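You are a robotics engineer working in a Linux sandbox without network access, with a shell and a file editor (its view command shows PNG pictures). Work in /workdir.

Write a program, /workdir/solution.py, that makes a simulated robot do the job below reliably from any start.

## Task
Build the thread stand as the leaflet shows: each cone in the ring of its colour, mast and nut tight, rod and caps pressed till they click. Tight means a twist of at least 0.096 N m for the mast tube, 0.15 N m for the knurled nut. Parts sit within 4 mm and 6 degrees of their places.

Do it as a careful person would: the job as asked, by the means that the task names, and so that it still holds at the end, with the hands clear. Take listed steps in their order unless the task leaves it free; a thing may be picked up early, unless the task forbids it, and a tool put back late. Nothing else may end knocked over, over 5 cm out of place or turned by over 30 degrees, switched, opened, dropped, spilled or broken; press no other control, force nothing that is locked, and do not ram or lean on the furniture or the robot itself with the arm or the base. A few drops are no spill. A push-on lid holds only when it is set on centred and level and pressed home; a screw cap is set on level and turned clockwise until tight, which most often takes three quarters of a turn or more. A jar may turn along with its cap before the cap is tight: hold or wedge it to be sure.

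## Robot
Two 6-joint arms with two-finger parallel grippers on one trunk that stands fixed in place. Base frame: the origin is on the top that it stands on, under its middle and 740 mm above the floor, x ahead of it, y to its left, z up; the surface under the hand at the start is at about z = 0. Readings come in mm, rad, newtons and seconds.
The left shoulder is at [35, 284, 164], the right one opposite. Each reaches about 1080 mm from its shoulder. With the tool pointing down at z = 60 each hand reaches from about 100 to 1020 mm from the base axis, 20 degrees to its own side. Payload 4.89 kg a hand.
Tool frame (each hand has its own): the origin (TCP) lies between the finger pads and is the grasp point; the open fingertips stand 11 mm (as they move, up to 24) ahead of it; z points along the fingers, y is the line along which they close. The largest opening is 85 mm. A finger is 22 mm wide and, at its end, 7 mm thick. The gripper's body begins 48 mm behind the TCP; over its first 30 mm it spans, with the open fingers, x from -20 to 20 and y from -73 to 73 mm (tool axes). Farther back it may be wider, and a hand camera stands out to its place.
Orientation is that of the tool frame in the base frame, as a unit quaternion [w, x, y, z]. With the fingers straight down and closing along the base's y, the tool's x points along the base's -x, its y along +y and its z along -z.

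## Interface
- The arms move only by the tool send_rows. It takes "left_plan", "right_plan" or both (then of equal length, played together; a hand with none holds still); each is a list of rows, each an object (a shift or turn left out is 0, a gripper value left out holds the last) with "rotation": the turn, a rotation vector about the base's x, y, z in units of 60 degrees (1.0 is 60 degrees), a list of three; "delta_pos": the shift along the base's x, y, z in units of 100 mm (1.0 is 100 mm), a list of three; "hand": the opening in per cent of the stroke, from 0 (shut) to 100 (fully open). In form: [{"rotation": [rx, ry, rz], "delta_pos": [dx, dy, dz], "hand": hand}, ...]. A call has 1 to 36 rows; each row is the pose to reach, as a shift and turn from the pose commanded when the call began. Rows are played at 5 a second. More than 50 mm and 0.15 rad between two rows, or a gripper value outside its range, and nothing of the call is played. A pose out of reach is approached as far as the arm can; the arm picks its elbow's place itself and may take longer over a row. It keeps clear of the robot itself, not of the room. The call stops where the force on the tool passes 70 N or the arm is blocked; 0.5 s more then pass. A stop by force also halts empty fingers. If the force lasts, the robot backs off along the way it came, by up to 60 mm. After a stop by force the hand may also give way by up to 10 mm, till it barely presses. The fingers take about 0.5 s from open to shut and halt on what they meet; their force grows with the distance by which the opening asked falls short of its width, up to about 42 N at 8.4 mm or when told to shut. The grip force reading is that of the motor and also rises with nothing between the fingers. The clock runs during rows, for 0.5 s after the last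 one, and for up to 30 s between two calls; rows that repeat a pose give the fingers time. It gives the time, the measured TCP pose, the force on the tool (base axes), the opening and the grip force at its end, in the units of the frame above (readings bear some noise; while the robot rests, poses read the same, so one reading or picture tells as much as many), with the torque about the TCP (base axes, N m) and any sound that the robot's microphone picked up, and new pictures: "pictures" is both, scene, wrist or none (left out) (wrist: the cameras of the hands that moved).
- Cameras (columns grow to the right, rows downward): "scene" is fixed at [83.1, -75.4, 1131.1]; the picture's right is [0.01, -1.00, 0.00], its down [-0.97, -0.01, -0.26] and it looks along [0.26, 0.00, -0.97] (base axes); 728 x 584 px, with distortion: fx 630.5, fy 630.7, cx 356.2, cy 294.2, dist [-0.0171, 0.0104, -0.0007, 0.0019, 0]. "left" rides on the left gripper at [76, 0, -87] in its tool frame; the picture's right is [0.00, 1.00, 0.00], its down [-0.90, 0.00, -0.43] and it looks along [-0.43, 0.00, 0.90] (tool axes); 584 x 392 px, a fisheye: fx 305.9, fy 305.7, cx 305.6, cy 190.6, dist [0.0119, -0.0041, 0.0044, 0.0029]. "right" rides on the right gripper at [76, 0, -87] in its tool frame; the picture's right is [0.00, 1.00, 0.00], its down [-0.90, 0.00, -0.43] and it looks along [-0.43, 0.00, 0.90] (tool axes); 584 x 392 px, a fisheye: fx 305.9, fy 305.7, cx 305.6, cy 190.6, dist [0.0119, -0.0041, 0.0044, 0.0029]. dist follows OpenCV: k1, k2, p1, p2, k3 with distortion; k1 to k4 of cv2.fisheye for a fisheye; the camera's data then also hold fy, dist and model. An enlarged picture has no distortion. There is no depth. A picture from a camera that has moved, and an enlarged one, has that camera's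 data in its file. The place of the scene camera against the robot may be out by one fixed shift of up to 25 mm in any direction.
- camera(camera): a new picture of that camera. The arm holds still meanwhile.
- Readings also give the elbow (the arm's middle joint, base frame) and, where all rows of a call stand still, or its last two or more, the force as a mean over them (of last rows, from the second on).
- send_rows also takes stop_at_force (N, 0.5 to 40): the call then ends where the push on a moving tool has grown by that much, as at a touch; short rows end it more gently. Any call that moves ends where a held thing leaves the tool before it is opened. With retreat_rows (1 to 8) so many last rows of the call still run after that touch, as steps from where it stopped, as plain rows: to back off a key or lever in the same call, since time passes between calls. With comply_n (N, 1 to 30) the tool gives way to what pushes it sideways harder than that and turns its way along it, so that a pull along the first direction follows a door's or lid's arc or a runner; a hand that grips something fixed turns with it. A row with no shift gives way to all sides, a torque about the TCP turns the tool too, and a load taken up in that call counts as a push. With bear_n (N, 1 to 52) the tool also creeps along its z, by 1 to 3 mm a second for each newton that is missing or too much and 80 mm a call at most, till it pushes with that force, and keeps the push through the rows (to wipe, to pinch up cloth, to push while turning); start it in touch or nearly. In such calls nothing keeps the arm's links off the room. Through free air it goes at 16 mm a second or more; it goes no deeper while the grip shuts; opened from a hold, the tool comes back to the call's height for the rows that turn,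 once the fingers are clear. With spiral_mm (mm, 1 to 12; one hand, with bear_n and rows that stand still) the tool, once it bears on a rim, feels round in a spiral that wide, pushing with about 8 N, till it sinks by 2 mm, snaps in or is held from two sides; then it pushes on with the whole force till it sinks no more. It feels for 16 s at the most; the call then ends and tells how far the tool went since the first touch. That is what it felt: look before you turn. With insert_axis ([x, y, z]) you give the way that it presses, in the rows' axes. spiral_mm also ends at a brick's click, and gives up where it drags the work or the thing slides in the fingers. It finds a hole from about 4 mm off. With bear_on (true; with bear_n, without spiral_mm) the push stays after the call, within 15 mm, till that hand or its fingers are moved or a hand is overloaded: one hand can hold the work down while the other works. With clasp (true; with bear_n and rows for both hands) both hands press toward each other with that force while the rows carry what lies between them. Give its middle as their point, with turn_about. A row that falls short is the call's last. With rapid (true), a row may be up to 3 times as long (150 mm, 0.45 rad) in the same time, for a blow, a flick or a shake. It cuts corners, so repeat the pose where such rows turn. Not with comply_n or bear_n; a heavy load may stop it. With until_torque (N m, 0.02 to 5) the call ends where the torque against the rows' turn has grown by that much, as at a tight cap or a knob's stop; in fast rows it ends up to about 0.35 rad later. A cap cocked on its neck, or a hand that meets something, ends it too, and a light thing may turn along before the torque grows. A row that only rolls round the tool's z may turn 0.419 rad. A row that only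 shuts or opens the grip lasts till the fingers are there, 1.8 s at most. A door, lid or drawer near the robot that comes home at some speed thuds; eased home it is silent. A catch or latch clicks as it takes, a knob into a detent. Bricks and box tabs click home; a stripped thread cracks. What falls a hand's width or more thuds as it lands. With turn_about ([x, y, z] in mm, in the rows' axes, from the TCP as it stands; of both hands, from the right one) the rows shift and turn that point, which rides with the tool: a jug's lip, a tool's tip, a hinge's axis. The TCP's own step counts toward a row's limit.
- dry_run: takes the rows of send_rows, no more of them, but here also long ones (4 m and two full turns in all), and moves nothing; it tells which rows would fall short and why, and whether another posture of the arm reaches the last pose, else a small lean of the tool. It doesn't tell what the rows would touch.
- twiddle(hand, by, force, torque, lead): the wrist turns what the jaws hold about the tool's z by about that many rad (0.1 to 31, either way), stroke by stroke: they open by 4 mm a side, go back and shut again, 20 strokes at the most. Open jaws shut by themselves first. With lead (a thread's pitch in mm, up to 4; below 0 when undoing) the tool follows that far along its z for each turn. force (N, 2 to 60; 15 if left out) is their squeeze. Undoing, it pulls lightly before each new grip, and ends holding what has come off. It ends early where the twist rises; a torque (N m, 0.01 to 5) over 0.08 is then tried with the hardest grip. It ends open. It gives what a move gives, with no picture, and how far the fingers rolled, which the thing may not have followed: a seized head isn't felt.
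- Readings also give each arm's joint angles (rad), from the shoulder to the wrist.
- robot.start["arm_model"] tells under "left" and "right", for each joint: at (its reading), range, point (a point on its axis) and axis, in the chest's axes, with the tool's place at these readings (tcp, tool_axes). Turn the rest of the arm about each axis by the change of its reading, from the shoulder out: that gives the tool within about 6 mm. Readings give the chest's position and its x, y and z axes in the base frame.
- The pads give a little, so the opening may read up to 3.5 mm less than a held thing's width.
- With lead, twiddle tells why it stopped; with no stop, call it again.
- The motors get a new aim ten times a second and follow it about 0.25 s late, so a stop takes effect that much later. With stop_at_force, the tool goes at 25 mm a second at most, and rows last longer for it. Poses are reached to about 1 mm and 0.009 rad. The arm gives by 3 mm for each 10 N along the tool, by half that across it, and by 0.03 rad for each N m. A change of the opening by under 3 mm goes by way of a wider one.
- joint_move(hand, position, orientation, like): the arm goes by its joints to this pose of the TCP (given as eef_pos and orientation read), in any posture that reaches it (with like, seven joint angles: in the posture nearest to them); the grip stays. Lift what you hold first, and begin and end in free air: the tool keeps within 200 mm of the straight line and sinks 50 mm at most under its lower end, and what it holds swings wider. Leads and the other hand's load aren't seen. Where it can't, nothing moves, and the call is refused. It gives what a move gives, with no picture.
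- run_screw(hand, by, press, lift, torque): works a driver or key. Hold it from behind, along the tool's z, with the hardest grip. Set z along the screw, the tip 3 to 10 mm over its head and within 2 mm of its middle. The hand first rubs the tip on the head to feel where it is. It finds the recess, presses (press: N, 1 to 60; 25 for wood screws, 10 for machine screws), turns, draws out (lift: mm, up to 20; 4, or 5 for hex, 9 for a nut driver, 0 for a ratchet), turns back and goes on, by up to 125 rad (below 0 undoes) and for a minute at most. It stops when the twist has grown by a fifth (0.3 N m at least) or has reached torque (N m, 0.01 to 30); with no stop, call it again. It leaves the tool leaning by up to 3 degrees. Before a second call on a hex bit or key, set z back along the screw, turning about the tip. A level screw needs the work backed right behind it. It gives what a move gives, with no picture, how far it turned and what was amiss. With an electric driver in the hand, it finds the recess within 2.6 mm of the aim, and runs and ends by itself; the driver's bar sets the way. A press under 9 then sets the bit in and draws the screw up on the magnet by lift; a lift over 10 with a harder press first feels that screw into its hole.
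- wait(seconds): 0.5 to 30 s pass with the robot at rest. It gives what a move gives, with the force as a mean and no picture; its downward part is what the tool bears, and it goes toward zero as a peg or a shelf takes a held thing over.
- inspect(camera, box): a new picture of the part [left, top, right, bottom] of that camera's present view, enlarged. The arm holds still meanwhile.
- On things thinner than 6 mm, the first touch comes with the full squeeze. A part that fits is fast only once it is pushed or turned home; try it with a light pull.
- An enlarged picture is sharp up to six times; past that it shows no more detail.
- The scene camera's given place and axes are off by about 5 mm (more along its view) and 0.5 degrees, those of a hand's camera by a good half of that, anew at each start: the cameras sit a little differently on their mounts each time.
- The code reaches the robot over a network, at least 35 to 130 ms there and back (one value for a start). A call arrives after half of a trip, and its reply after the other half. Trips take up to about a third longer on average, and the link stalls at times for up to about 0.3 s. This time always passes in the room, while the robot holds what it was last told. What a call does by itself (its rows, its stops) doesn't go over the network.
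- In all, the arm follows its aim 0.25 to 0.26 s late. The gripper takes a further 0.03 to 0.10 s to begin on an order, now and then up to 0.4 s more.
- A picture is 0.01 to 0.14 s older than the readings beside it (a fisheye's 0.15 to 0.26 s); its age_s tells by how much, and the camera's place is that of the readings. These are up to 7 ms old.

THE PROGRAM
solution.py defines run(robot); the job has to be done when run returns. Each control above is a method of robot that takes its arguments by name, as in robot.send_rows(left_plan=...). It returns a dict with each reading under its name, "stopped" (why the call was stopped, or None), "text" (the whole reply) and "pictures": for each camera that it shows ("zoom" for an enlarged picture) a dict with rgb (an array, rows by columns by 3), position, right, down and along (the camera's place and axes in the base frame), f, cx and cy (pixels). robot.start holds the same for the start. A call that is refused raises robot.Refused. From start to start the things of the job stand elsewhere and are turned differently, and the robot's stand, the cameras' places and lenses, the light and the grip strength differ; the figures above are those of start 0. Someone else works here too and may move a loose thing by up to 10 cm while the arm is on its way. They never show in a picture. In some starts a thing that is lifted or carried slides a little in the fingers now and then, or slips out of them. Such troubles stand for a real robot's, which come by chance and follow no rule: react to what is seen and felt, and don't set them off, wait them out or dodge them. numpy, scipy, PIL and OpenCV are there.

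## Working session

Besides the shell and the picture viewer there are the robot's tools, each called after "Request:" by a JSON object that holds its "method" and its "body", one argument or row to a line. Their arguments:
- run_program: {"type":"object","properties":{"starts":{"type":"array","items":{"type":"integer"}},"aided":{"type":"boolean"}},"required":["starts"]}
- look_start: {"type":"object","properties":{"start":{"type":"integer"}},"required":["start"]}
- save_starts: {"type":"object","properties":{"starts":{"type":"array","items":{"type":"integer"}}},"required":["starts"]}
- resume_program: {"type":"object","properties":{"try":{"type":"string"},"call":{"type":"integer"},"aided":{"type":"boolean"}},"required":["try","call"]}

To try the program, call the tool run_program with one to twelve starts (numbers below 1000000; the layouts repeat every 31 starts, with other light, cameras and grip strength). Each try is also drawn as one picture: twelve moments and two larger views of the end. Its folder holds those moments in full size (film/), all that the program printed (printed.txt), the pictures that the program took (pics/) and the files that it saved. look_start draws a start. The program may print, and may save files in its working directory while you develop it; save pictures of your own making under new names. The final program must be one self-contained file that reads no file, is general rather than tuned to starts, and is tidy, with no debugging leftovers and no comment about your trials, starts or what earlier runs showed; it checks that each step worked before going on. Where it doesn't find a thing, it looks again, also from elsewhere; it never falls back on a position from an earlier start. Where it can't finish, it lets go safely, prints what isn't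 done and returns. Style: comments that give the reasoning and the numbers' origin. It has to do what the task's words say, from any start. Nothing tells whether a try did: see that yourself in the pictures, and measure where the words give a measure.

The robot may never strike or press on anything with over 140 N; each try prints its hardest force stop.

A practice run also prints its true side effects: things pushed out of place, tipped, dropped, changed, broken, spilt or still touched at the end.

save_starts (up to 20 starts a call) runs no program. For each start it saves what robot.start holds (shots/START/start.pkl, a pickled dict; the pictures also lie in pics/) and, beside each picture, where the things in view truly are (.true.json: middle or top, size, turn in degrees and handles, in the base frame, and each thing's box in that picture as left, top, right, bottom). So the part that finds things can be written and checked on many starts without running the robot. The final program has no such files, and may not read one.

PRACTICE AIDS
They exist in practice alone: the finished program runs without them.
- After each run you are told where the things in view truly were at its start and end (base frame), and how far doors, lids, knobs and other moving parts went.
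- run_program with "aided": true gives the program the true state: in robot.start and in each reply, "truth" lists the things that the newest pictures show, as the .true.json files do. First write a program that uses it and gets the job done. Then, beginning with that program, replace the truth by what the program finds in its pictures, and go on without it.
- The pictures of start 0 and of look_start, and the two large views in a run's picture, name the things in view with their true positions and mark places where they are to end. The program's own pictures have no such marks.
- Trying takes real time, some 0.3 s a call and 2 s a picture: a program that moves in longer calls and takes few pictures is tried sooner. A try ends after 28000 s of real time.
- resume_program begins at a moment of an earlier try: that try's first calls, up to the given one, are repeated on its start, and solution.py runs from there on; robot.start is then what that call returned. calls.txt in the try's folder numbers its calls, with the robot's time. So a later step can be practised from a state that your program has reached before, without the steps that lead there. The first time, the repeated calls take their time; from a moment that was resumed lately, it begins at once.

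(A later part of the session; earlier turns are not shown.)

```bash
cd /workdir && cat dev/p/p2b* dev/p/p3a* dev/p/p3b* 
```

```text
TRAY_TOP = 8.0


class Bench:
    """The table with its trays, blocks, leaflet and walls, placed by the point between the trays."""

    TRAY_HALF, TRAY_ASIDE = 144.0, 290.0
    BLOCKS = {'mast': (100.0, -395.0), 'rod': (100.0, -325.0)}
    BLOCK_RADIUS, BLOCK_TOP = 20.0, 38.0

    def __init__(self, middle):
        self.middle = np.array([*middle, 0.0])
        self.stand = None

    def _box(self, low, high):
        return Solid.box(self.middle + low, self.middle + high)

    def block(self, name):
        return self.middle + [*self.BLOCKS[name], TRAY_TOP]

    def surfaces(self):
        trays = [self._box((-self.TRAY_HALF, y - self.TRAY_HALF, -50), (self.TRAY_HALF, y + self.TRAY_HALF, TRAY_TOP))
                 for y in (self.TRAY_ASIDE, -self.TRAY_ASIDE)]
        table = self._box((-2000, -2000, -500), (2000, 2000, 0))
        return trays + [table] + ([self.stand.plate()] if self.stand else [])

    def furniture(self):
        blocks = [Solid.rod(self.block(name), self.block(name) + UP * (self.BLOCK_TOP - TRAY_TOP),
                            self.BLOCK_RADIUS + 1) for name in self.BLOCKS]
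        leaflet = Solid(frame(self.middle + [252, 0, 125], about(1, 0.53)), (14, 216, 156))
        walls = [self._box((378, -2000, 0), (900, 2000, 2000)), self._box((-2000, -1200, 0), (900, -725, 2000)),
                 self._box((0, 690, 0), (900, 1500, 450)), self._box((230, -216, 0), (372, 216, 110))]
        return blocks + [leaflet] + walls + CAMERA_POLE

    def level(self, points):
        """Height of the surface under the points."""
        return np.max([(solid.distance(points * [1, 1, 0] + 4 * UP) < 0) * (solid.pose[2, 3] + solid.half[2])
                       for solid in self.surfaces()], 0)

    def even(self, place, radius):
        return np.ptp(self.level(place + radius * circle(16))) == 0

    def holds(self, points, margin=0.0):
        """Whether points are over the open table: not beyond its edges, not under the leaflet."""
        x, y = np.moveaxis(points[..., :2] - self.middle[:2], -1, 0)
        on_table = (x > -420 + margin) & (x < 372 - margin) & (y > -720 + margin) & (y < 670 - margin)
        return on_table & ((x < 168 - margin) | (np.abs(y) > 211 + margin))


# --------------------------------------------------------------------- pictures

def level_grid(middle, half, cell, z):
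    xs, ys = [centre + np.arange(-reach, reach + cell / 2, cell) for centre, reach in zip(middle, half)]
    return np.stack(np.broadcast_arrays(xs[:, None], ys, float(z)), -1)


class View:
    """One picture of a hand camera, with the camera's place and what the arms hide."""

    def __init__(self, picture, correction, balls):
        self.rgb = np.asarray(picture['rgb'], np.uint8)
        self.size = np.array(self.rgb.shape[1::-1])
        self.focal = np.array([picture['f'], picture.get('fy', picture['f'])], float)
        self.centre = np.array([picture['cx'], picture['cy']], float)
        self.fisheye = list(picture['dist']) if picture.get('model') == 'fisheye' else None
        axes = np.array([picture['right'], picture['down'], picture['along']], float).T
        self.given = frame(picture['position'], rotation(turn_of(axes)))
        self.balls = balls
        self.correct(correction)

    def correct(self, correction):
        """Apply the mount's error: a shift and a turn in the camera's own axes."""
        pose = self.given @ frame(correction[:3], rotation(correction[3:]))
        self.eye, self.axes = pose[:3, 3], pose[:3, :3]

    def _bend(self, angle):
        return np.polyval(self.fisheye[::-1] + [1], angle ** 2)

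    def project(self, points):
        local = (np.asarray(points, float) - self.eye) @ self.axes
        if self.fisheye is None:
            return self.centre + self.focal * local[..., :2] / np.maximum(local[..., 2:], 1)
        angle = np.arctan2(norm(local[..., :2]), local[..., 2])
        return self.centre + self.focal * unit(local[..., :2]) * (angle * self._bend(angle))[..., None]

    def rays(self, pixels):
        flat = (np.asarray(pixels, float) - self.centre) / self.focal
        if self.fisheye is not None:
            angle = norm(flat)
            for _ in range(3):
                angle = norm(flat) / self._bend(angle)
            flat = unit(flat) * np.tan(angle)[..., None]
        return unit(np.concatenate([flat, np.ones_like(flat[..., :1])], -1)) @ self.axes.T

    def on_level(self, pixels, z):
        """Where the pixels' rays meet the level z."""
        rays = self.rays(pixels)
        return self.eye + rays * (z - self.eye[2]) / np.minimum(rays[..., 2:], -1e-3)

    def scale(self, point):
        """Pixels per mm at a point."""
        return self.focal[0] / norm(point - self.eye)

    def sees(self, points, border=3):
        pixels = self.project(points)
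        inside = ((pixels > border) & (pixels < self.size - 1 - border)).all(-1)
        inside[inside] = ~behind(self.balls, self.eye, points[inside])
        return inside

    def sample(self, pixels):
        """Colours between the pixels."""
        pixels = np.clip(pixels, 0, self.size - 1.001)
        x, y = np.moveaxis(pixels.astype(int), -1, 0)
        across, down = np.moveaxis(pixels % 1, -1, 0)[..., None].astype(np.float32)
        upper, lower = [(1 - across) * self.rgb[row, x] + across * self.rgb[row, x + 1] for row in (y, y + 1)]
        return (1 - down) * upper + down * lower

    def colours(self, points):
        return self.sample(self.project(points))

    def plan(self, middle, half, cell, z):
        """The level z as a map, rows along x and columns along y: its points, their colours, which are in sight."""
        grid = level_grid(middle, half, cell, z)
        every = max(1, int(8 / cell))
        seen = cv2.resize(self.sees(grid[::every, ::every]).astype(np.float32), grid.shape[1::-1])
        return grid, self.colours(grid), seen > 0.99


# ------------------------------------------------------ fitting shapes to pictures

# Weights of log red, green and blue that set each colour off from the wood and
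# the grey trays. Differences of logs do not depend on exposure or colour cast.
TELLING = {'white': (-0.5, 0, 1.5), 'black': (0, -1, 0), 'red': (1, -1, 0), 'teal': (-1, 1, 0),
           'purple': (0.5, -1.5, 1), 'yellow': (0, 1, -1)}


def log_colours(rgb):
    return np.log(np.asarray(rgb, np.float32) + 12)  # the offset tames the grain in the dark


def likeness(rgb, colour):
    """Grows with the likeness to a colour; for 'ring', to any strong colour."""
    if colour == 'ring':
        return np.minimum(norm(np.diff(log_colours(rgb))), 0.7)
    return log_colours(rgb) @ np.float32(TELLING[colour])


def colour_name(rgb):
    """Name a colour by its red-green and yellow-blue balance; wood lies near (0.2, 0.35)."""
    red, green, blue = log_colours(rgb)
    reddish, yellowish = red - green, green - blue
    if reddish < -0.3:
        return 'teal'
    if yellowish < -0.22 and reddish > 0.1:
        return 'purple'
    if reddish > 0.42 and yellowish < 1.15 * reddish:
        return 'red'
    if yellowish > 0.42 + 0.9 * max(reddish, 0):
        return 'yellow'
    return 'wood' if reddish + yellowish > 0.4 else 'grey'


def edge_peaks(view, edges, reach, colour=None):
    """Places (mm along the normals) and contrasts of the picture's edges near the model's.

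    With a colour, only edges at which that colour ends as in the model count.
    """
    spacing = max(0.5 / view.scale(edges.points[0]), reach / 12)
    count = int(reach / spacing) + 5
    offsets = np.arange(-count, count + 1) * spacing
    pixels = view.project(edges.points)
    steps = view.project(edges.points + edges.normals) - pixels
    colours = view.sample(pixels[:, None] + offsets[:, None] * steps[:, None])
    if colour:
        contrast = -4 * ndimage.gaussian_filter1d(likeness(colours, colour) * edges.paint[:, None], 1.6, 1, order=1)
    else:
        slopes = ndimage.gaussian_filter1d(colours, 1.6, 1, order=1)
        contrast = 4 * norm(slopes) / norm(colours.mean(1) + 30)[:, None]
    before, here, after = contrast[:, :-2], contrast[:, 1:-1], contrast[:, 2:]
    peak = (here > before) & (here >= after) & (here > 0)
    between = peak * (after - before) / np.maximum(4 * here - 2 * before - 2 * after, 1e-9)
    return offsets[1:-1] + spacing * between, here * peak


def fit(shape, views, pose, reaches, prior, doubt, colour=None, calibrate=None, solids=()):
    """Move a pose until the shape's edges lie on those of the pictures.

    Edges are sought within each of the `reaches` in turn. The pose is drawn
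    towards `prior`; `doubt` gives that pose's uncertainty along and about its
    own axes. The girth is left a little free, or 0.1 mm of error in it would pass for
    some mm of distance. With `calibrate`, a hand's camera correction is fitted as well.
    """
    firmness = 1 / np.r_[doubt, shape.girth_doubt, [5.0] * 3, [0.01] * 3][:13 if calibrate else 7]
    for reach in reaches:
        middle, axes, batches = carry(pose, shape.middle)[0], prior[:3, :3], []
        for view in views:
            edges = shape.edges(view, pose)
            whole = edges.lengths[edges.paint != 0].sum() if colour else edges.lengths.sum()
            edges = pick_edges(edges, view.sees(edges.points) & ((edges.paint != 0) | (not colour))
                               & ~hidden_by(solids, view.eye, edges.points))
            if len(edges.points) < 4:
                continue
            swelling = ((edges.points - middle) @ pose[:3, :2] * (edges.normals @ pose[:3, :2])).sum(1)
            slopes = [edges.normals @ axes, np.cross(edges.points - middle, edges.normals) @ axes, swelling[:, None]]
            if calibrate:
                slopes += [-edges.normals @ view.axes, np.cross(view.eye - edges.points, edges.normals) @ view.axes]
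            places, contrasts = edge_peaks(view, edges, reach, colour)
            # Errors of neighbouring samples go together: a picture counts as 40 measurements.
            noise = 0.08 + 0.3 / view.scale(middle) + reach / 25
            strengths = contrasts ** 2 / (contrasts ** 2 + (0.3 if colour else 0.1) ** 2)
            batches.append((np.hstack(slopes), places, strengths, 40 * edges.lengths / whole / noise ** 2, noise))
        astray = np.r_[(middle - carry(prior, shape.middle)[0]) @ axes, turn_of(pose[:3, :3] @ axes.T) @ axes,
                       0, calibrate.correction if calibrate else []]
        step = np.zeros(len(firmness))
        for width in reach * np.array([0.6, 0.45, 0.3]):
            normal, pull = np.diag(firmness ** 2), -firmness ** 2 * astray
            for slopes, places, strengths, weights, noise in batches:
                merits = strengths / (1 + ((places - (slopes @ step)[:, None]) / max(width, 2 * noise)) ** 2) ** 2
                best = np.arange(len(places)), merits.argmax(1)
                weighted = slopes.T * weights * merits[best]
                normal, pull = normal + weighted @ slopes, pull + weighted @ places[best]
            step = np.linalg.solve(normal, pull)
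        pose = frame(middle + axes @ step[:3], rotation(axes @ step[3:6])) @ shifted(pose, -middle)
        if calibrate:
            calibrate.correction = calibrate.correction + step[7:]
            for view in views:
                view.correct(calibrate.correction)
    return pose


def hidden_by(solids, eye, points):
    """Which points lie behind one of the solids."""
    hidden = np.zeros(len(points), bool)
    for solid in solids:
        hidden |= solid.cuts(points + 3 * unit(eye - points), eye)
    return hidden


def support(shape, view, pose, solids=()):
    """The share of the edges in sight that the picture bears out, and the share that is in sight."""
    edges = shape.edges(view, pose)
    weights = edges.lengths * np.where(edges.outer, 1, 0.3)
    seen = view.sees(edges.points) & ~hidden_by(solids, view.eye, edges.points)
    if seen.sum() < 4:
        return 0.0, 0.0
    slack = 0.35 + 0.7 / view.scale(edges.points[0])
    places, contrasts = edge_peaks(view, pick_edges(edges, seen), 2 * slack)
    found = (np.clip(contrasts / 0.04 - 0.6, 0, 1) * np.clip(1.5 - np.abs(places) / slack, 0, 1)).max(1)
    return weights[seen] @ found / weights[seen].sum(), weights[seen].sum() / weights.sum()


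def outline_match(kind, view, pose):
    """The share of the coloured outline that lies within 2 mm of one in the picture."""
    edges = kind.edges(view, pose)
    edges = pick_edges(edges, (edges.paint != 0) & view.sees(edges.points))
    if len(edges.points) < 4:
        return 0.0
    places, contrasts = edge_peaks(view, edges, 4, kind.colour)
    return np.average((np.minimum(contrasts / 0.2, 1) * np.clip(1.5 - np.abs(places) / 2, 0, 1)).max(1),
                      weights=edges.lengths)
```

```bash
cd /workdir && cat dev/p/p4* dev/p/p5*
```

```text
# --------------------------------------------------------------- finding things

def find_bench(views):
    """Place the bench by its two grey trays, which are far less red than the wood round them."""
    cell = 3.0
    local = level_grid((0, 0), (174, 465), cell, 0)[..., :2]
    outside = (np.abs(np.abs(local) - [0, Bench.TRAY_ASIDE]) - (Bench.TRAY_HALF - 4)).max(-1)  # a 4 mm wooden rim
    pattern = (np.clip(outside / cell, -1, 1) * (np.abs(outside) < 24)).astype(np.float32)
    pattern[pattern > 0] *= -pattern[pattern < 0].sum() / pattern[pattern > 0].sum()
    score = 0
    for view in views:
        grid, colours, seen = view.plan((390, 0), (390, 900), cell, TRAY_TOP)
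        warmth = log_colours(colours) @ [2, 0, -1]
        sides = np.clip((warmth - np.percentile(warmth[seen], (8, 70)).mean()) / 0.2, -1, 1) * seen
        score = score + cv2.filter2D(sides, -1, pattern, borderType=cv2.BORDER_CONSTANT) / np.abs(pattern).sum()
    return Bench(grid.reshape(-1, 3)[np.argmax(score), :2]) if score.max() > 0.4 else None


def spots(view, kind):
    """Pixels at the middle of spots of the kind's colour and size, the clearest first."""
    zoom = min(1.0, 0.4 / view.scale(view.on_level(view.size / 2, kind.spot[2])))
    scale = zoom * view.scale(view.on_level(view.size / 2, kind.spot[2]))
    small = likeness(cv2.resize(view.rgb, None, fx=zoom, fy=zoom, interpolation=cv2.INTER_AREA), kind.colour)
    inside, outside = [cv2.GaussianBlur(small, (0, 0), share * kind.radius * scale) for share in (0.5, 0.15)]
    beyond = (min(kind.span, 2.1 * kind.radius) + 8) * scale
    around = [ndimage.shift(outside, way[:2] * beyond, order=0, mode='nearest') for way in circle(10)]
    contrast = inside - np.sort(around, 0)[-4]  # a neighbour may fill three of the ten directions
    peaks = (contrast == ndimage.maximum_filter(contrast, int(1.5 * kind.radius * scale))) & (contrast > 0.17)
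    return (np.argwhere(peaks)[np.argsort(-contrast[peaks]), ::-1] + 0.5) / zoom - 0.5


def sweep(shape, view, seeds, reach):
    """Slide each seed pose over the table to where the picture's edges run as the shape's do; the best first."""
    level = np.median(shape.edges(view, seeds[0]).points[:, 2])
    places = np.array([carry(seed, shape.middle)[0, :2] for seed in seeds])
    room = int(shape.span) + 30
    grid, colours, seen = view.plan((places.min(0) + places.max(0)) / 2, np.ptp(places, axis=0) / 2 + reach + room,
                                    1.0, level)
    # Directions are doubled, so that the two senses of an edge count alike.
    along_x, along_y = np.gradient(cv2.GaussianBlur(log_colours(colours), (0, 0), 0.7), axis=(0, 1))
    field = ((along_x + 1j * along_y) ** 2).sum(-1)
    field *= seen / (np.abs(field) + 0.003)
    field = cv2.GaussianBlur(np.dstack([field.real, field.imag]).astype(np.float32), (0, 0), 0.8)
    found = []
    for seed, place in zip(seeds, places):
        edges = shape.edges(view, seed)
        points, beside = [view.on_level(view.project(edges.points + out), level)[:, :2] for out in (0, edges.normals)]
        doubled = (unit(beside - points) @ [1, 1j]) ** 2 * edges.lengths / edges.lengths.sum()
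        pattern = np.zeros((2 * room + 1, 2 * room + 1, 2), np.float32)
        np.add.at(pattern, tuple(np.clip(np.rint(points - place).astype(int) + room, 0, 2 * room).T),
                  np.c_[doubled.real, doubled.imag])
        x, y = np.maximum(np.rint(place - grid[0, 0, :2] - reach - room).astype(int), 0)
        scores = cv2.matchTemplate(field[x:, y:][:2 * (reach + room), :2 * (reach + room)], pattern, cv2.TM_CCORR)
        if abs(seed[2, 2]) < 0.2:  # a long straight rim fits a lying part too, but just as well a bit farther along
            widened, along = ndimage.maximum_filter(scores, 3), 0.7 * shape.span * seed[:2, 2]
            scores -= 0.7 * np.maximum(*[ndimage.shift(widened, way * along, order=0, cval=0.5) for way in (1, -1)])
        i, j = np.unravel_index(np.argmax(scores), scores.shape)
        found.append((scores.max(), shifted(seed, np.r_[grid[x + i + room, y + j + room, :2] - place, 0])))
    return [pose for score, pose in sorted(found, key=lambda entry: -entry[0]) if score > 0.12]


def fit_base(views, pose, solids, reach, calibrate=None):
    """The base's pose from its rings and spindles, and the least support that one of the views gives it."""
    prior = frame(pose[:3, 3] * [1, 1, 0], about(2, np.arctan2(pose[1, 0], pose[0, 0])))
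    doubt = (50, 50, 5, 0.003, 0.003, 1) if calibrate else (50, 50, 1, 0.005, 0.005, 1)
    pose = fit(BASE, views, prior, np.geomspace(reach, 3, 4), prior, doubt, 'ring', calibrate, solids)
    pose = fit(BASE, views, pose, (2, 1.5, 1, 0.7), prior, doubt, None, calibrate, solids)
    return pose, min(borne_out * (in_sight > 0.08) for borne_out, in_sight in
                     (support(BASE, view, pose, solids) for view in views))


def ring_colours(view, pose):
    """The order of the four colours round the base that fits the picture best."""
    seen = view.sees(carry(pose, RINGS))
    names = [[colour_name(rgb) for rgb in ring[shown]] for ring, shown in zip(view.colours(carry(pose, RINGS)), seen)]
    return max(itertools.permutations(COLOURS),
               key=lambda order: sum(np.sqrt(ring.count(colour)) for ring, colour in zip(names, order)))


def loose_doubt(kind, pose, bench):
    """A loose part may lie anywhere, but its height and tilt are known, unless it lies or spans an edge."""
    upward = np.abs(pose[2, :3])
    play = 0.6 if upward[2] > 0.99 and bench.even(pose[:3, 3], kind.sprawl + 10) else 3.0
    return np.r_[1 / (upward / play + 0.02), 1 / ((1 - upward) * kind.sprawl / play + 1)]


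def close_fit(kind, views, pose, prior, doubt, solids=()):
    """The last, fine part of a fit. Ribs and wires, 2 mm thick, catch only from near: they get several starts."""
    reaches = (1.3, 1.3) if kind.wires else (3, 2, 1.3)
    spins = np.arange(-2, 3) * 3.3 / kind.sprawl * (0.5 if kind.wires else 1) if kind.period else [0.0]
    options = [(fit(kind, views, pose @ spun, reaches, prior @ spun, doubt, solids=solids), prior @ spun)
               for spun in frame(axes=about(2, spins))]
    pose, prior = max(options, key=lambda option: len(options) > 1 and support(kind, views[-1], option[0])[0])
    return fit(kind, views, pose, (1.3, 0.8, 0.6), prior, doubt, solids=solids)


def has_colour(kind, view, pose):
    edges = kind.edges(view, pose)
    edges = pick_edges(edges, (edges.paint > 0) & view.sees(edges.points))
    if len(edges.points) < 4:
        return not kind.colour
    inside, outside = [view.colours(edges.points + out * edges.normals) for out in (-2.5, 2.5)]
    name = colour_name(np.median(inside, 0))
    right = name in ('grey', 'wood') if kind.colour in ('black', 'white') else name == kind.colour
    return right and np.median(likeness(inside, kind.colour) - likeness(outside, kind.colour)) > 0.08


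def find_kind(kind, view, bench, solids, fallen=False):
    """The parts of a kind that a view shows; `fallen` also looks for ones that are not upright."""
    found = []

    def judge(pose, prior):
        pose = close_fit(kind, [view], pose, prior, loose_doubt(kind, prior, bench))
        borne_out, in_sight = support(kind, view, pose, solids)
        bottom = carry(pose, kind.points)[:, 2].min()
        enough = 0.6
        if kind in (MAST, ROD) and pose[2, 2] < 0.9:  # unlike a tray's rim, it fits worse when slid along itself
            enough = max(enough, *(support(kind, view, pose @ frame(way * UP))[0] + 0.15 for way in (-45, 45)))
        if borne_out > enough and in_sight > 0.55 and -9 < bottom < BASE_TOP + 18 and has_colour(kind, view, pose):
            # Seen from one side, a flat part also fits fairly well when tilted: upright has the benefit.
            found.append(Part(kind, pose, borne_out * in_sight ** 0.3 - 0.07 * (pose[2, 2] < 0.995)))
        return borne_out

    def resting_at(pixel, tilt, heading):
        spot = carry(kind.resting(0 * UP, tilt, heading), kind.spot)[0]
        level = bench.level(view.on_level(pixel, spot[2]))
        return kind.resting(view.on_level(pixel, level + spot[2]) - spot, tilt, heading)

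    def settle_on(pixel, tilts, headings):
        """Judge the two resting poses that, drawn to a spot's outline, match it best."""
        options = []
        for tilt, heading in itertools.product(tilts, headings):
            prior = resting_at(pixel, tilt, heading)
            pose = fit(kind, [view], prior, kind.span * np.array([0.5, 0.3, 0.15, 0.1]), prior,
                       loose_doubt(kind, prior, bench), kind.colour)
            options.append((outline_match(kind, view, pose), pose, prior))
        options.sort(key=lambda option: -option[0])
        return max([judge(pose, prior) for match, pose, prior in options[:2] if match > 0.5], default=0.0)

    def sweep_twice(seeds, reach, turns):
        for rough in sweep(kind, view, seeds, reach)[:8]:
            finer = turned_about(rough, carry(rough, kind.middle)[0], about(2, turns))
            for pose in sweep(kind, view, finer, 12 if rough[2, 2] > 0.9 else 60)[:1]:
                if judge(pose, pose) > 0.85:
                    return

    if not kind.colour:  # bare metal mirrors its surroundings and is known by its edges alone
        if kind is not GUIDE and view.sees(bench.block(kind.name)[None] + UP * kind.height)[0]:
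            sweep_twice([kind.resting(bench.block(kind.name))], 25, [0.0])
            if fallen and not found:
                places = level_grid(bench.block(kind.name)[:2], (100, 100), 50, TRAY_TOP).reshape(-1, 3)
                sweep_twice([kind.resting(place) for place in places], 27, [0.0])
        if kind is GUIDE or (fallen and not found):
            centre = view.on_level(view.size / 2, TRAY_TOP / 2)
            sweep_twice([kind.resting(centre, sum(kind.fallen), heading)
                         for heading in np.arange(0, kind.period or 2 * np.pi, 0.06)],
                        min(280, int(0.55 * view.size[0] / view.scale(centre))), np.linspace(-0.06, 0.06, 9))
        return distinct(found)[:1]
    headings = np.arange(10) * np.pi / 5
    for pixel in spots(view, kind):
        place = view.on_level(pixel, kind.spot[2] / 2)
        names = map(colour_name, view.colours(place + 0.6 * kind.radius * circle(8)))
        if not (bench.holds(place, -20) and view.sees(place[None])[0]) or (
                kind.colour in COLOURS and kind.colour not in names):
            continue
        best = settle_on(pixel, [0.0], [0.0])
        if 0.4 < best < 0.85:  # it may lean on an edge
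            best = max(best, settle_on(pixel, [0.3], headings))
        if best < 0.75 and (fallen or kind in CONES.values()):
            best = max(best, settle_on(pixel, kind.fallen, headings))
        if 0.4 < best < 0.75 and fallen:  # shadows have spoilt its outline: go by all its edges
            spins = frame(axes=about(2, np.arange(0, kind.period or 0.1, 0.16)))
            seeds = [resting_at(pixel, tilt, heading) @ spin for tilt in (0.2, 0.4, *kind.fallen)
                     for heading in np.arange(16) * np.pi / 8 for spin in spins]
            for pose in sweep(kind, view, seeds, 15)[:4]:
                judge(pose, pose)
    return found


def distinct(parts):
    """Of parts that claim the same place, keep the best."""
    kept = []
    for part in sorted(parts, key=lambda part: -part.merit):
        if all(norm(part.middle - other.middle) > 0.7 * (part.kind.radius + other.kind.radius)
               and other.distance(part.middle) > 0 for other in kept):
            kept.append(part)
    return kept


def best_fit(kind, views, starts, doubt, solids=(), good=0.88):
    """Fit from one start after the other until the views bear the result out well."""
    best = Part(kind, starts[0], 0.0)
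    for start in starts:
        # A cone's windings offer many false edges, so its coloured outline is sought first.
        pose = fit(kind, views, start, (7, 4) * (kind in CONES.values()), start, doubt, kind.colour, solids=solids)
        pose = close_fit(kind, views, pose, start, doubt, solids)
        supports = [support(kind, view, pose, solids)[0] for view in views]
        merit = (min(supports) + np.mean(supports)) / 2
        if merit > best.merit + 0.02:
            best = Part(kind, pose, merit)
        if best.merit > good:
            break
    return best


# ------------------------------------------------------------------ moving a hand

ROW_SHIFT, ROW_TURN = 48.0, 0.145  # just under the limits of one row


class Hand:
    """One arm: its readings, the pose last commanded, its camera and what it holds."""

    def __init__(self, robot, readings, name):
        self.robot, self.readings, self.name = robot, readings, name
        self.side = 1 if name == 'left' else -1
        self.other = None
        self.aim = self.pose
        self.correction = np.zeros(6)
        self.lens = robot.start['pictures'][name]
        self.mount = np.linalg.inv(self.pose) @ View(self.lens, self.correction, None).given
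        self.calibrated = False
        self.held = None  # the kind of part in the fingers
        self.hold = None  # its pose in the tool frame
        self.width = 0.0  # the opening at which the fingers closed on it
        self.slipped_at = None
        self.sounds = []
        self.at_rest = True

    @property
    def pose(self):
        w, x, y, z = self.readings[self.name + '_orientation']
        return frame(self.readings[self.name + '_eef_pos'], Rotation.from_quat([x, y, z, w]).as_matrix())

    @property
    def joints(self):
        return np.delete(self.readings[self.name + '_joint angles'], 2)  # the third reading is a dummy

    @property
    def opening(self):
        return float(np.clip(self.readings[self.name + '_grip_width'], 0, WIDEST))

    @property
    def force(self):
        return np.array(self.readings[self.name + '_ft_force'], float)

    @property
    def load(self):
        return self.held and np.pad(carry(self.hold, self.held.sparse), ((0, 0), (0, 1)))

    @property
    def foot(self):
        """Where the held part's foot is."""
        return (self.pose @ self.hold)[:3, 3]

    def _call(self, control, **arguments):
        try:
            reply = getattr(self.robot, control)(**arguments)
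        except self.robot.Refused as refusal:
            raise Trouble(f'{control} was refused ({refusal})') from None
        self.readings.update({key: value for key, value in reply.items() if key.startswith(('left_', 'right_'))})
        self.sounds += re.findall('[a-z]+', str(reply.get('heard') or ''))
        return reply

    def _rows(self, poses):
        turns = turn_of(poses[:, :3, :3] @ self.aim[:3, :3].T)
        for before, turn in zip(turns, turns[1:]):
            if norm(turn - before) > np.pi:  # past half a turn
                turn *= 1 - 2 * np.pi / norm(turn)
        shifts = poses[:, :3, 3] - self.aim[:3, 3]
        return [{'rotation': (turn * 3 / np.pi).tolist(), 'delta_pos': (shift / 100).tolist()}
                for turn, shift in zip(turns, shifts)]

    def _check_grip(self):
        if self.held and self.opening < self.width / 2:
            name, self.held, self.slipped_at = self.held.name, None, self.pose[:3, 3]
            raise Trouble(f'the {name} slipped out of the fingers')

    def may_play(self, poses):
        """Ask the robot, which keeps clear of its own body by a model of its own."""
        rows = self._rows(poses)[::-(len(poses) // 37 + 1)][::-1]
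        return 'fall short' not in self._call('dry_run', **{self.name + '_plan': rows[-36:]})['text']

    def play(self, poses, opening=None, **options):
        """Play one row for each pose. Returns why it stopped, or None."""
        self.at_rest = False
        while len(poses):
            rows = self._rows(poses[:36])
            # A call ends before its rotation vectors come near half a turn or drift apart.
            turns = np.array([[0, 0, 0]] + [row['rotation'] for row in rows]) * np.pi / 3
            unfit = (norm(turns[1:]) > 2.9) | (norm(np.diff(turns, axis=0)) > 0.1499)
            rows = rows[:max(1, np.argmax(unfit))] if unfit.any() else rows
            if opening is not None:
                rows[0]['hand'] = float(np.clip(100 * opening / WIDEST, 0, 100))
            reply = self._call('send_rows', **{self.name + '_plan': rows}, **options)
            stopped = reply['stopped']
            self.aim = self._stopped_at(poses[:len(rows)], stopped) if stopped else poses[len(rows) - 1]
            if 'out of reach' in reply['text'] and not stopped:
                self.aim = self.pose
                raise Trouble(f'the {self.name} arm fell short of a pose')
            self._check_grip()
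            if stopped:
                return stopped
            poses = poses[len(rows):]
        return None

    def rest(self):
        """Wait until the arm has stopped creeping; a picture is older than the pose that comes with it."""
        for _ in range(0 if self.at_rest else 5):
            before = self.pose[:3, 3]
            self._call('wait', seconds=0.5)
            self._check_grip()
            if norm(self.pose[:3, 3] - before) < 0.25:
                break
        if not self.at_rest and norm(self.force) < 3:
            # The arm sticks up to 3 mm off its command, so one reading
            # only nudges the book-keeping of that command.
            far_off = norm(self.pose[:3, 3] - self.aim[:3, 3]) > 6
            self.aim = blend(self.aim, self.pose, [1.0 if far_off else 0.35])[0]
        self.at_rest = True

    def _stopped_at(self, poses, stopped):
        """After a stop the command lies on the rows' line or at the measured pose, as the reply says."""
        if "row's line" not in stopped:
            return self.pose
        corners = np.concatenate([self.aim[None], poses])
        line = np.concatenate([blend(a, b, np.linspace(0, 1, 25)) for a, b in zip(corners, corners[1:])])
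        return line[np.argmin(norm(line[:, :3, 3] - self.pose[:3, 3]))]

    def line(self, goal, step=ROW_SHIFT, **options):
        """Go straight to a pose in rows of at most `step`."""
        count = max(1, norm(goal[:3, 3] - self.aim[:3, 3]) / step,
                    norm(turn_of(goal[:3, :3] @ self.aim[:3, :3].T)) / ROW_TURN)
        return self.play(blend(self.aim, goal, np.linspace(0, 1, int(np.ceil(count)) + 1)[1:]), **options)

    def shift(self, shift, **options):
        return self.line(shifted(self.aim, shift), **options)

    def set_opening(self, opening):
        return self.play(self.aim[None], opening=opening)

    def twiddle(self, **options):
        reply = self._call('twiddle', hand=self.name, **options)
        self.aim, self.at_rest = self.pose, False
        return reply

    def view_from(self, pose):
        """The camera's geometry with the tool at a pose."""
        view = View(self.lens, self.correction, None)
        view.given = pose @ self.mount
        view.correct(self.correction)
        return view

    def picture(self, points=None):
        """A new picture: whole, or enlarged to just hold the points."""
        self.rest()
        if points is None:
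            picture = self._call('camera', camera=self.name)['pictures'][self.name]
        else:
            view = self.view_from(self.pose)
            pixels = view.project(points)
            low = np.clip(pixels.min(0), 0, view.size - 40)
            high = np.clip(pixels.max(0), low + 40, view.size)
            box = [int(edge) for edge in (*low, *high)]
            picture = self._call('inspect', camera=self.name, box=box)['pictures']['zoom']
        balls = np.concatenate([arm_balls(hand.side, hand.pose, hand.opening) for hand in (self, self.other)])
        return View(picture, self.correction, balls)

    def pose_in(self, view):
        """The tool's pose when the picture was taken; the camera's data have more digits than the readings."""
        return view.given @ np.linalg.inv(self.mount)


def joint_path(side, corners):
    """Closely spaced tool poses through the corner poses, each leg straight in the joints."""
    joints, reachable = joints_for(side, np.array(corners))
    if not reachable[1:].all():
        return None
    legs = [np.linspace(a, b, int(np.abs(b - a).max() / 0.012) + 2)[1:] for a, b in zip(joints, joints[1:])]
    return arm_links(side, np.concatenate([joints[:1]] + legs))[0]


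def as_rows(path, step):
    """Thin a closely spaced path out to rows, with shorter ones at its two ends."""
    shifts = norm(np.diff(path[:, :3, 3], axis=0)) / step
    turns = norm(turn_of(path[1:, :3, :3] @ np.swapaxes(path[:-1, :3, :3], 1, 2))) / (0.9 * ROW_TURN)
    length = np.r_[0, np.cumsum(np.maximum(shifts, turns) + 1e-9)]
    weights = np.r_[0.5, np.ones(max(0, int(np.ceil(length[-1] - 1.3)))), 0.6, 0.2]
    places = np.interp(np.cumsum(weights) / weights.sum() * length[-1], length, np.arange(len(path)))
    starts = np.minimum(places.astype(int), len(path) - 2)
    return np.array([blend(path[i], path[i + 1], [place - i])[0] for i, place in zip(starts, places)])
```

```bash
cd /workdir && cat dev/p/p6* dev/p/p7a*
```

```text
# ------------------------------------------------------- both arms in their room

OVER_ALL = 108.0  # the top of the tallest loose part, a cone on a tray

# One arm works while the other waits at a berth, an angle of its first joint. That is usually outward, but there
# its shoulder may cover a part. The robot's shapes are a little slimmer than those modelled here, so where nothing
# else serves, poses with a smaller gap are put to it in a dry run. Costs count roughly as rows to be played.
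Arrangement = namedtuple('Arrangement', 'cost berth self_gap')
OUTWARD = -1.0
ARRANGEMENTS = [Arrangement(cost + extra, berth, self_gap) for extra, self_gap in ((0, SELF_GAP), (150, 12.0))
                for cost, berth in ((0, OUTWARD), (45, -2.7), (55, 0.0), (65, 0.9))]


def with_margin(points, margin):
    """Points all round the given ones, to frame them in a picture."""
    return (points[:, None] + margin * np.concatenate([circle(8), [UP, -UP]])).reshape(-1, 3)


class Cell:
    """Moves the hands about the room without touching anything, and points their cameras."""

    def __init__(self, robot):
        readings = dict(robot.start)
        self.left, self.right = self.hands = [Hand(robot, readings, name) for name in ('left', 'right')]
        self.left.other, self.right.other = self.right, self.left
        self.bench = None
        self.parts = []  # the loose ones
        self.setbacks = 0  # failed attempts at the present step
        self.arrangement = ARRANGEMENTS[0]
        self.random = np.random.default_rng(0)

    @property
    def stand(self):
        return self.bench and self.bench.stand

    def variety(self, count):
        """Random costs that grow with the setbacks, so that a choice that failed is not just repeated."""
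        return self.random.uniform(0, 12 * self.setbacks, count)

    def obstacles(self, without=None):
        """All that stands on the table, less one loose part or one (kind, place) of the stand."""
        return (self.bench.furniture() + (self.stand.uprights(without) if self.stand else [])
                + [solid for part in self.parts if part is not without for solid in part.solids])

    def arranged(self, plan, *arguments):
        """Choose the arrangement under which a plan comes cheapest; returns that plan's result, or None."""
        least, chosen, best = np.inf, ARRANGEMENTS[0], None
        for self.arrangement in ARRANGEMENTS:
            result = self.arrangement.cost < least and plan(*arguments)
            if result and result.cost + self.arrangement.cost < least:
                least, chosen, best = result.cost + self.arrangement.cost, self.arrangement, result
        self.arrangement = chosen
        return best

    def arm_solids(self, hand, pose):
        """An arm, with its tool at a pose, as an obstacle for the other one; the robot wants 40 % more gap here."""
        links = arm_links(hand.side, joints_for(hand.side, pose[None])[0])[1]
        grip, camera = carry(pose, np.array([[0, 0, -45.0], [40, 0, -90]]))
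        return [Solid.rod(grip, camera, 85, rounded=True)] + [
            Solid.rod(a[0], b[0], radius + 1.4 * self.arrangement.self_gap, rounded=True)
            for a, b, radius in links.values()]

    @staticmethod
    def heel_gaps(hand, headings, solids):
        """The upper arm's lower end swings round the pedestal so low that it can brush a standing cone."""
        heels = SHOULDER + np.einsum('nij,kj->nki', about(2, -headings), [(0, -120, 0), (0, -155, 0)])
        return gap(heels * [1, hand.side, 1], np.full(2, 90.0), solids)

    def swing_range(self, hand):
        """How far the first joint can go either way before the heel nears a loose part."""
        limits = []
        for way in (-1, 1):
            headings = hand.joints[0] + way * np.arange(0, 4, 0.03)
            gaps = self.heel_gaps(hand, headings, [solid for part in self.parts for solid in part.solids])
            limits.append(headings[np.argmax(np.r_[gaps[:-1] < min(0, gaps[0]), True])])
        return limits

    def room(self, hand, poses, opening, solids, load=None, floor=-np.inf):
        """The free space round arm and hand at each pose; -inf where the arm cannot get."""
        low, high = self.swing_range(hand)
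        headings = joints_for(hand.side, poses)[0][:, 0]
        return np.where((low < headings) & (headings < high),
                        clearance(hand.side, poses, opening, solids, load, floor, self.arrangement.self_gap), -np.inf)

    def travel(self, hand, goal, opening=None):
        """Go to a pose in free air: directly if that is clear, else over the top."""
        solids = self.bench.surfaces() + self.obstacles() + self.arm_solids(hand.other, hand.other.pose)
        widths = {hand.opening, hand.opening if opening is None else opening}
        start, best = hand.aim, None
        ends = np.array([start, goal])

        def margins(poses):
            """Free space, and height over the loose parts: someone may have moved one unseen."""
            return np.array([np.min([self.room(hand, poses, width, solids, hand.load) for width in widths], 0),
                             lowest(poses, hand.opening, hand.load) - OVER_ALL])

        def raised(pose, height):
            return shifted(pose, UP * max(0.0, height - pose[2, 3]))

        def routes():
            yield [start, goal]
            for height in max(start[2, 3], goal[2, 3]) + np.array([0, 50, 110, 180, 260]):
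                yield [start, raised(start, height), raised(goal, height), goal]
            joints = joints_for(hand.side, ends)[0]
            for tipped in (0.12, 0.25):  # a stretched arm cannot rise straight, but can tip back
                yield [start, *arm_links(hand.side, joints - [0, tipped, 0, 0, 0, 0])[0], goal]
            for lift, elbow in ((0.0, 1.6), (-0.3, 1.7), (-0.1, 1.2), (-0.6, 1.7), (0.3, 1.3)):
                joints[:, 1:5] = lift, elbow, lift + elbow, np.pi / 2
                for rise in (0, 80):
                    yield [start, shifted(start, UP * rise), *arm_links(hand.side, joints)[0],
                           shifted(goal, UP * rise), goal]
            for _ in range(0 if best else 40):
                steps = self.random.uniform((-40, -40, 0), (40, 40, 90), (2, 3))
                via = self.random.uniform((0, -0.3, 1.2, 1.2, 1.3, -1), (1, 0.4, 1.8, 1.9, 1.8, 1), (1, 6))
                yield [start, shifted(start, steps[0]), *arm_links(hand.side, via)[0], shifted(goal, steps[1]), goal]

        at_ends = margins(ends)
        if at_ends[0, 1] < 0:
            raise Trouble(f'no room for the {hand.name} hand at its goal')
        for corners in routes():
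            path = joint_path(hand.side, corners)
            if path is None:
                continue
            # Rows cut corners a little: 22 mm are kept free, except close to a narrower end.
            tested = path[1::2]
            wanted = np.full((2, len(tested)), 22.0)
            for end, there in zip(ends, np.maximum(at_ends.T, -OVER_ALL)):
                away = norm(tested[:, :3, 3] - end[:3, 3]) + 30 * norm(turn_of(tested[:, :3, :3] @ end[:3, :3].T))
                wanted = np.minimum(wanted, there[:, None] - 2 + np.outer((0.1, 0.6), np.maximum(away - 15, 0)))
            have = margins(tested)
            lack = (wanted - have).max()
            if have[0].min() < min(6.0, at_ends[0].min() - 1.5, at_ends[0].min() / 2) or (best and lack > best[0]):
                continue
            rows = as_rows(path, 40.0 if hand.held else ROW_SHIFT)
            if hand.may_play(rows):
                best = lack, rows
                if lack <= 0:
                    break
        if best is None:
            raise Trouble(f'no free way for the {hand.name} hand')
        stopped = hand.play(best[1], opening)
        if stopped:
            raise Trouble(f'the {hand.name} hand was stopped on its way ({stopped})')

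    def rise(self, hand, least=0.0):
        """Come up over the loose parts, straight or back along the fingers, as far as there is room."""
        height = max(OVER_ALL + 10 - lowest(hand.aim[None], hand.opening, hand.load)[0], least)
        ways = [UP, hand.aim[:3, 2] / min(hand.aim[2, 2], -0.55)][::1 if hand.held else -1]
        if height <= 0:
            return None
        for share, way in itertools.product((1, 0.7, 0.4), ways[:1] if hand.held in (MAST, ROD) else ways):
            poses = shifted(hand.aim, np.outer(np.linspace(0, share * height, 6), way))
            room = clearance(hand.side, poses, hand.opening, self.obstacles(), self_gap=0)
            if room.min() >= min(room[0] - 2, 0) and hand.may_play(poses[1:]):
                return hand.line(poses[-1], step=18)
        return None

    def park_pose(self, hand, berth=None):
        """Folded up and swung as far towards the berth as walls and parts allow."""
        berth = self.arrangement.berth if berth is None else berth
        headings = np.clip(np.arange(0.9, berth - 0.05, -0.1), *np.add(self.swing_range(hand), (0.03, -0.03)))
        forearm = 1.35 if berth < 0 else 0.6  # over the table it rears up, for the other arm to pass below
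        poses = arm_links(hand.side, np.array([[heading, lift, forearm - lift, forearm, np.pi / 2, 0.0]
                                               for heading in headings for lift in (-0.25, -0.5)]))[0]
        room = np.minimum(clearance(hand.side, poses, WIDEST, self.bench.furniture()), 25).reshape(-1, 2)
        first = np.argmax(room.max(1))
        last = first + np.argmax(np.r_[room[first + 1:].max(1) < 25, True])
        return poses[2 * last + np.argmax(room[last])]

    def park(self, hand, berth=None):
        pose = self.park_pose(hand, berth)
        if norm(hand.aim[:3, 3] - pose[:3, 3]) > 20:
            self.travel(hand, pose)

    def parked(self, hand):
        return self.arm_solids(hand, self.park_pose(hand))

    def give_way(self, hand):
        """Park the other arm; if this one is in its way, this one withdraws first."""
        try:
            self.park(hand.other)
        except Trouble:
            self.park(hand, OUTWARD)
            self.park(hand.other)

    def effort(self, hand, poses):
        """About how many rows it takes the hand to get to each pose."""
        roll = np.abs(joints_for(hand.side, poses)[0] - hand.joints) @ [0.3, 0, 0, 0.3, 0.3, 1]
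        return norm(np.c_[(poses[:, :3, 3] - hand.aim[:3, 3]) / ROW_SHIFT, roll / ROW_TURN]) + self.variety(len(poses))

    def viewpoints(self, hand, points, distance, slant, bearing):
        """Tool poses from which the camera has a free sight of the points, the best first.

        The line of sight should be `slant` off the vertical, heading for `bearing` if one is given.
        """
        heading, lean, aside, farther = np.array(list(itertools.product(
            np.arange(24) * np.pi / 12, slant + np.array([0, -0.2, 0.2, 0.4, 0.6]), (0, -0.35, 0.35), (1, 1.3)))).T
        axes = about(2, heading) @ about(0, aside)
        sight = np.einsum('nij,nj->ni', axes, about(1, -lean) @ -UP)
        # The target is put 14 degrees above the picture's middle, where no finger
        # is in the way; that line is 0.2 rad off the tool's axis.
        axes = axes @ about(1, 0.2 - lean) @ FINGERS_DOWN
        eyes = (points.min(0) + points.max(0)) / 2 - sight * (distance * farther)[:, None]
        poses = frame(eyes - axes @ hand.mount[:3, 3], axes)
        cost = self.effort(hand, poses) + 40 * (farther - 1) + 10 * np.abs(aside)
        if bearing is None:
            cost += 80 * np.abs(angle_between(sight, -UP) - slant)
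        else:
            cost += 120 * angle_between(sight, about(2, bearing) @ about(1, -slant) @ -UP)
        things = self.obstacles()
        other_arm = self.arm_solids(hand.other, hand.other.pose)
        free = self.room(hand, poses, WIDEST, things + other_arm, hand.load, OVER_ALL) > 22
        things = [solid for solid in things if solid.distance(points).min() > 0.5]
        points = points[::len(points) // 40 + 1]
        others = arm_balls(hand.other.side, hand.other.pose, hand.other.opening)
        order, best = [i for i in np.argsort(cost) if free[i]], np.inf
        for i in order:
            if cost[i] > best + 10:
                cost[i] += 200
                continue
            hidden = behind(np.concatenate([arm_balls(hand.side, poses[i], WIDEST), others]), eyes[i], points)
            cost[i] += 200 * (hidden | hidden_by(things, eyes[i], points)).mean()
            best = min(best, cost[i])
        return poses[sorted(order, key=lambda i: cost[i])]

    def look_at(self, hand, points, margin, distance, slant=0.0, bearing=None, also=()):
        """Take the camera to a viewpoint for the points, and picture them and those in `also`, with a margin."""
        for pose in self.viewpoints(hand, points, distance, slant, bearing)[:5]:
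            before = hand.aim
            try:
                self.travel(hand, pose, None if hand.held else WIDEST)
            except Trouble:
                if hand.aim is before:  # no way there: try the next
                    continue
                raise
            return hand.picture(with_margin(np.vstack([points, *also]), margin))
        raise Trouble(f'the {hand.name} camera finds no viewpoint')


# ---------------------------------------------------------- keeping track of things

class Scout(Cell):
    """Finds bench, base and loose parts, and finds them again when they have moved."""

    def __init__(self, robot):
        super().__init__(robot)
        self.lost_at = None  # where a part was last seen or felt that is now missing

    def look_round(self):
        """Find the bench and the cones; returns the pictures, each with the hand that took it.

        While nothing is known, each hand only rises, draws in and rolls; its arm does not swing.
        """
        views = []
        for rolls in ((-1.5, 1.5), (2.9, 0.0)):
            for hand in self.hands:
                heading, lift, elbow, _, _, roll = hand.joints
                reach = min(UPPER_ARM * np.sin(lift) + FOREARM * np.sin(lift + elbow), 320)
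                lift = np.arcsin((reach - FOREARM * np.sin(1.2)) / UPPER_ARM)
                poses = arm_links(hand.side, np.array([[heading, lift, 1.2 - lift, 1.2, np.pi / 2, turn]
                                                       for turn in (roll, *rolls)]))[0]
                for via, pose in zip(poses, poses[1:]):
                    hand.play(as_rows(joint_path(hand.side, [hand.aim, via, pose]), ROW_SHIFT))
                    views.append((hand, hand.picture()))
            self.bench = find_bench([view for _, view in views])
            if self.bench:
                for _, view in views:
                    self.take_in(view, CONES.values())
                return views
        raise Trouble('the trays are not to be seen')

    def survey(self, first_views):
        """Calibrate both cameras, place the bench again with that knowledge, and find all loose parts."""
        self.use(self.right)
        self.use(self.left)
        for hand, view in first_views:
            view.correct(hand.correction)
        self.bench.middle = (find_bench([view for _, view in first_views]) or self.bench).middle
        self.search(set(ORDER))

    def use(self, hand):
        """Get the other arm out of the way; before its first use, calibrate this hand's camera."""
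        self.give_way(hand)
        if hand.calibrated:
            return
        # The mount is out by some mm and tenths of a degree. Views of the base from
        # four sides agree only under the true mount.
        self.find_stand(hand)
        rings = carry(self.stand.pose, RINGS).reshape(-1, 3)
        views = [self.look_at(hand, rings, 35, distance, slant, hand.side * bearing) for distance, slant, bearing in
                 ((370, 0.55, 0.4), (300, 0.1, -0.4), (370, 0.55, -1.3), (370, 0.4, -2.4))]
        solids = [solid for part in self.parts for solid in part.solids]
        pose, borne_out = fit_base(views, self.stand.pose, solids, 14, calibrate=hand)
        if borne_out < 0.75:
            hand.correction = np.zeros(6)
            raise Trouble(f'the {hand.name} pictures of the base disagree')
        hand.calibrated, self.stand.pose, self.stand.colours = True, pose, ring_colours(views[1], pose)

    def screens(self, hand):
        """What may hide the base from a hand's camera."""
        return self.obstacles() + (Part(hand.held, hand.pose @ hand.hold).solids if hand.held else [])

    def find_stand(self, hand):
        """Look for the base round where it was, or between the trays: from above, then from the sides."""
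        around = self.stand.pose if self.stand else frame(self.bench.middle - [40, 0, 0])
        for slant, bearing, reach in ((0.0, None, 130), (0.35, -1.5 * hand.side, 200), (0.35, 0.0, 260)):
            view = self.look_at(hand, around[:3, 3] + 110 * circle(16) + UP * 20, reach, 500, slant, bearing)
            seeds = around @ frame(axes=about(2, np.arange(-np.pi / 4, np.pi / 4, 0.04)))
            for pose in sweep(BASE, view, seeds, reach)[:5]:
                known, self.bench.stand = self.stand, self.stand or Stand(pose)
                self.stand.pose = pose
                if self.measure_stand(hand, view):
                    self.match_colours(view)
                    return
                self.stand.pose, self.bench.stand = around, known
        raise Trouble('the base is not to be seen')

    def match_colours(self, view):
        """The base's outline repeats every quarter turn; the colours tell which spindle is which."""
        if self.stand.colours:
            seen = np.array(ring_colours(view, self.stand.pose))
            quarters = max(range(4), key=lambda k: (np.roll(seen, -k) == self.stand.colours).sum())
            self.stand.pose = self.stand.pose @ frame(axes=about(2, quarters * np.pi / 2))

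    def measure_stand(self, hand, view):
        """Correct the base's pose by a picture; False if it is not within some mm of where it was."""
        pose, borne_out = fit_base([view], self.stand.pose, self.screens(hand), 6)
        if borne_out > 0.7:
            self.stand.pose = pose
        return borne_out > 0.7

    def still_loose(self, kind):
        return ORDER.count(kind) - [entry[0] for entry in self.stand.on_pins].count(kind)

    def missing(self, kind):
        return sum(part.kind is kind and part.merit > 0.65 for part in self.parts) < self.still_loose(kind)

    def take_in(self, view, kinds=None, fallen=()):
        """Bring the list of loose parts up to date with a picture; returns those that it shows."""
        kinds = kinds or [kind for kind in dict.fromkeys(ORDER) if self.still_loose(kind)]
        fixed = self.bench.furniture() + (self.stand.uprights() if self.stand else [])
        shown = distinct([part for kind in kinds for part in find_kind(kind, view, self.bench, fixed, kind in fallen)
                          if not (self.stand and self.stand.claims(part))])

        def outdated(part):
            in_sight = support(part.kind, view, part.pose, self.obstacles(without=part))[1]
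            return part.kind in kinds and in_sight > 0.85 and view.scale(part.middle) > 1

        self.parts = distinct(shown + [part for part in self.parts if not outdated(part)])
        return shown

    def search(self, kinds, fallen=()):
        """Picture the table piece by piece until no part of these kinds is missing.

        A piece that stays hidden gets three tries, the second with the far hand.
        """
        cells = level_grid(self.bench.middle[:2], (400, 720), 40, 10).reshape(-1, 3)
        covered = self.bench.furniture() + PEDESTALS[1] + PEDESTALS[-1]
        cells = cells[self.bench.holds(cells, 15) & (gap(cells[:, None], np.zeros(1), covered) > 10)]
        near = norm(cells[:, None] - cells) < 185
        centre, spread = (self.bench.middle, 700) if self.lost_at is None else (self.lost_at, 120)
        likely, tries = np.exp(-norm((cells - centre)[:, :2]) / spread), np.zeros(len(cells))
        hand = max(self.hands, key=lambda hand: norm(hand.aim[:3, 3] - self.park_pose(hand)[:3, 3]))
        self.lost_at = None
        while any(map(self.missing, kinds)) and (tries < 3).any():
            sides = np.where(cells[:, 1] > self.bench.middle[1] / 2, 1, -1) * np.where(tries == 1, -1, 1)
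            weights = likely * (tries < 3) * 0.1 ** tries * np.where(sides == hand.side, 1, 0.25)
            patch = near[np.argmax(near @ weights)] & (tries < 3)
            hand = self.left if (weights * sides)[patch].sum() > 0 else self.right
            tries[patch] += 1
            self.arrangement = ARRANGEMENTS[int(tries[patch].min() == 2)]
            try:
                self.use(hand)
                view = self.look_at(hand, cells[patch], 70, 520, 0.1 + 0.15 * (tries[patch].min() - 1))
            except Trouble:
                continue
            self.take_in(view, fallen=fallen)
            tries[view.sees(cells[:, None] + 22 * circle(4)).all(1) & ~hidden_by(self.obstacles(), view.eye, cells)] = 3

    def choose(self, kind):
        """The loose part of a kind to take next: the one nearest to the base."""
        if self.lost_at is not None or not any(part.kind is kind for part in self.parts):
            self.search([kind], fallen=[kind])
        parts = [part for part in self.parts if part.kind is kind]
        if not parts:
            raise Trouble(f'no {kind.name} is to be seen')
        costs = [norm(part.middle - self.stand.pose[:3, 3]) / 30 - 30 * part.merit for part in parts]
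        return parts[np.argmin(costs + self.variety(len(parts)))]

    def look_again(self, hand, part):
        """A close look at a part and its neighbours: the part as it lies now, and the picture."""
        slant = 0.4 * part.pose[2, 2] if part.kind in (MAST, ROD) else 0.0  # seen end on, they are mere dots
        view = self.look_at(hand, part.points, max(100 - part.kind.sprawl, 50), 250 + part.kind.height / 2, slant)
        self.parts.remove(part)
        found = [other for other in self.take_in(view, fallen=[part.kind]) if other.kind is part.kind]
        if not found:
            self.lost_at = part.middle
            raise Trouble(f'the {part.kind.name} is no longer where it was')
        part = min(found, key=lambda other: norm(other.middle - part.middle))
        return self.replace(part), view

    def replace(self, part):
        """Enter a part in the list in place of whatever was thought to lie there."""
        self.parts = [other for other in self.parts if len(distinct([part, other])) == 2] + [part]
        return part

    def pin_down(self, part, views):
        """A part's height and tilt from two pictures taken from different sides."""
        starts = [part.pose]
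        if part.pose[2, 2] > 0.85:
            upright = turned_about(part.pose, part.middle, swing(part.pose[:3, 2], UP))
            starts = [upright, part.pose, *turned_about(upright, part.middle, rotation(0.3 * circle(6)))]
        doubt, solids = (3, 3, 3, 0.05, 0.05, 0.1), self.obstacles(without=part)
        found = best_fit(part.kind, views, starts, doubt, solids)
        if part.kind is NUT and found.pose[2, 2] > 0.85:  # on its head it shows all the same edges, and its boss too
            flipped = found.pose @ frame(20 * UP, about(0, np.pi))
            found = max(found, best_fit(NUT, views, [flipped], doubt, solids), key=lambda option: option.merit)
        if found.merit < 0.55:
            self.lost_at = part.middle
            raise Trouble(f'the {part.kind.name} has moved between two pictures')
        return self.replace(found)

    def measure_hold(self, hand):
        """Find the held part's pose in the fingers; it may have slid, or pivoted between them."""
        kind = hand.held

        def look(margin, slides, pivots):
            view = hand.picture(with_margin(carry(hand.pose @ hand.hold, kind.sparse), margin))
            tool, pinch = hand.pose_in(view), UP * (fingertip(hand.opening) - 6)
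            moves = np.array(list(itertools.product(slides, slides, np.unique(np.outer(pivots, (-1, 1))))))
            starts = [tool @ shifted(turned_about(hand.hold, pinch, about(1, pivot)), (x, 0, z))
                      for x, z, pivot in moves[np.argsort(norm(moves * [1, 1, 40]))]]
            # Pointing away from the camera, a part would show so few edges that any picture bears them out.
            shown = [edges.lengths @ view.sees(edges.points) for edges in (kind.edges(view, pose) for pose in starts)]
            starts = [pose for pose, length in zip(starts, shown) if length >= 0.5 * shown[0]]
            found = best_fit(kind, [view], starts, (1.5, 1.5, 1.5, 0.04, 0.04, 0.1))
            if found.merit > 0.6:
                hand.hold = np.linalg.inv(tool) @ found.pose
            return found.merit

        if look(10, [0], (0, 0.03)) < (0.79 if kind.colour else 0.74):
            look(40, (0, -5, 5, -10, 10), (0, 0.1, 0.25, 0.5, 0.8, 1.1, 1.4))
            if look(10, [0], (0, 0.03)) < 0.6:
                raise Trouble(f'the {kind.name} is not to be made out in the fingers')
```

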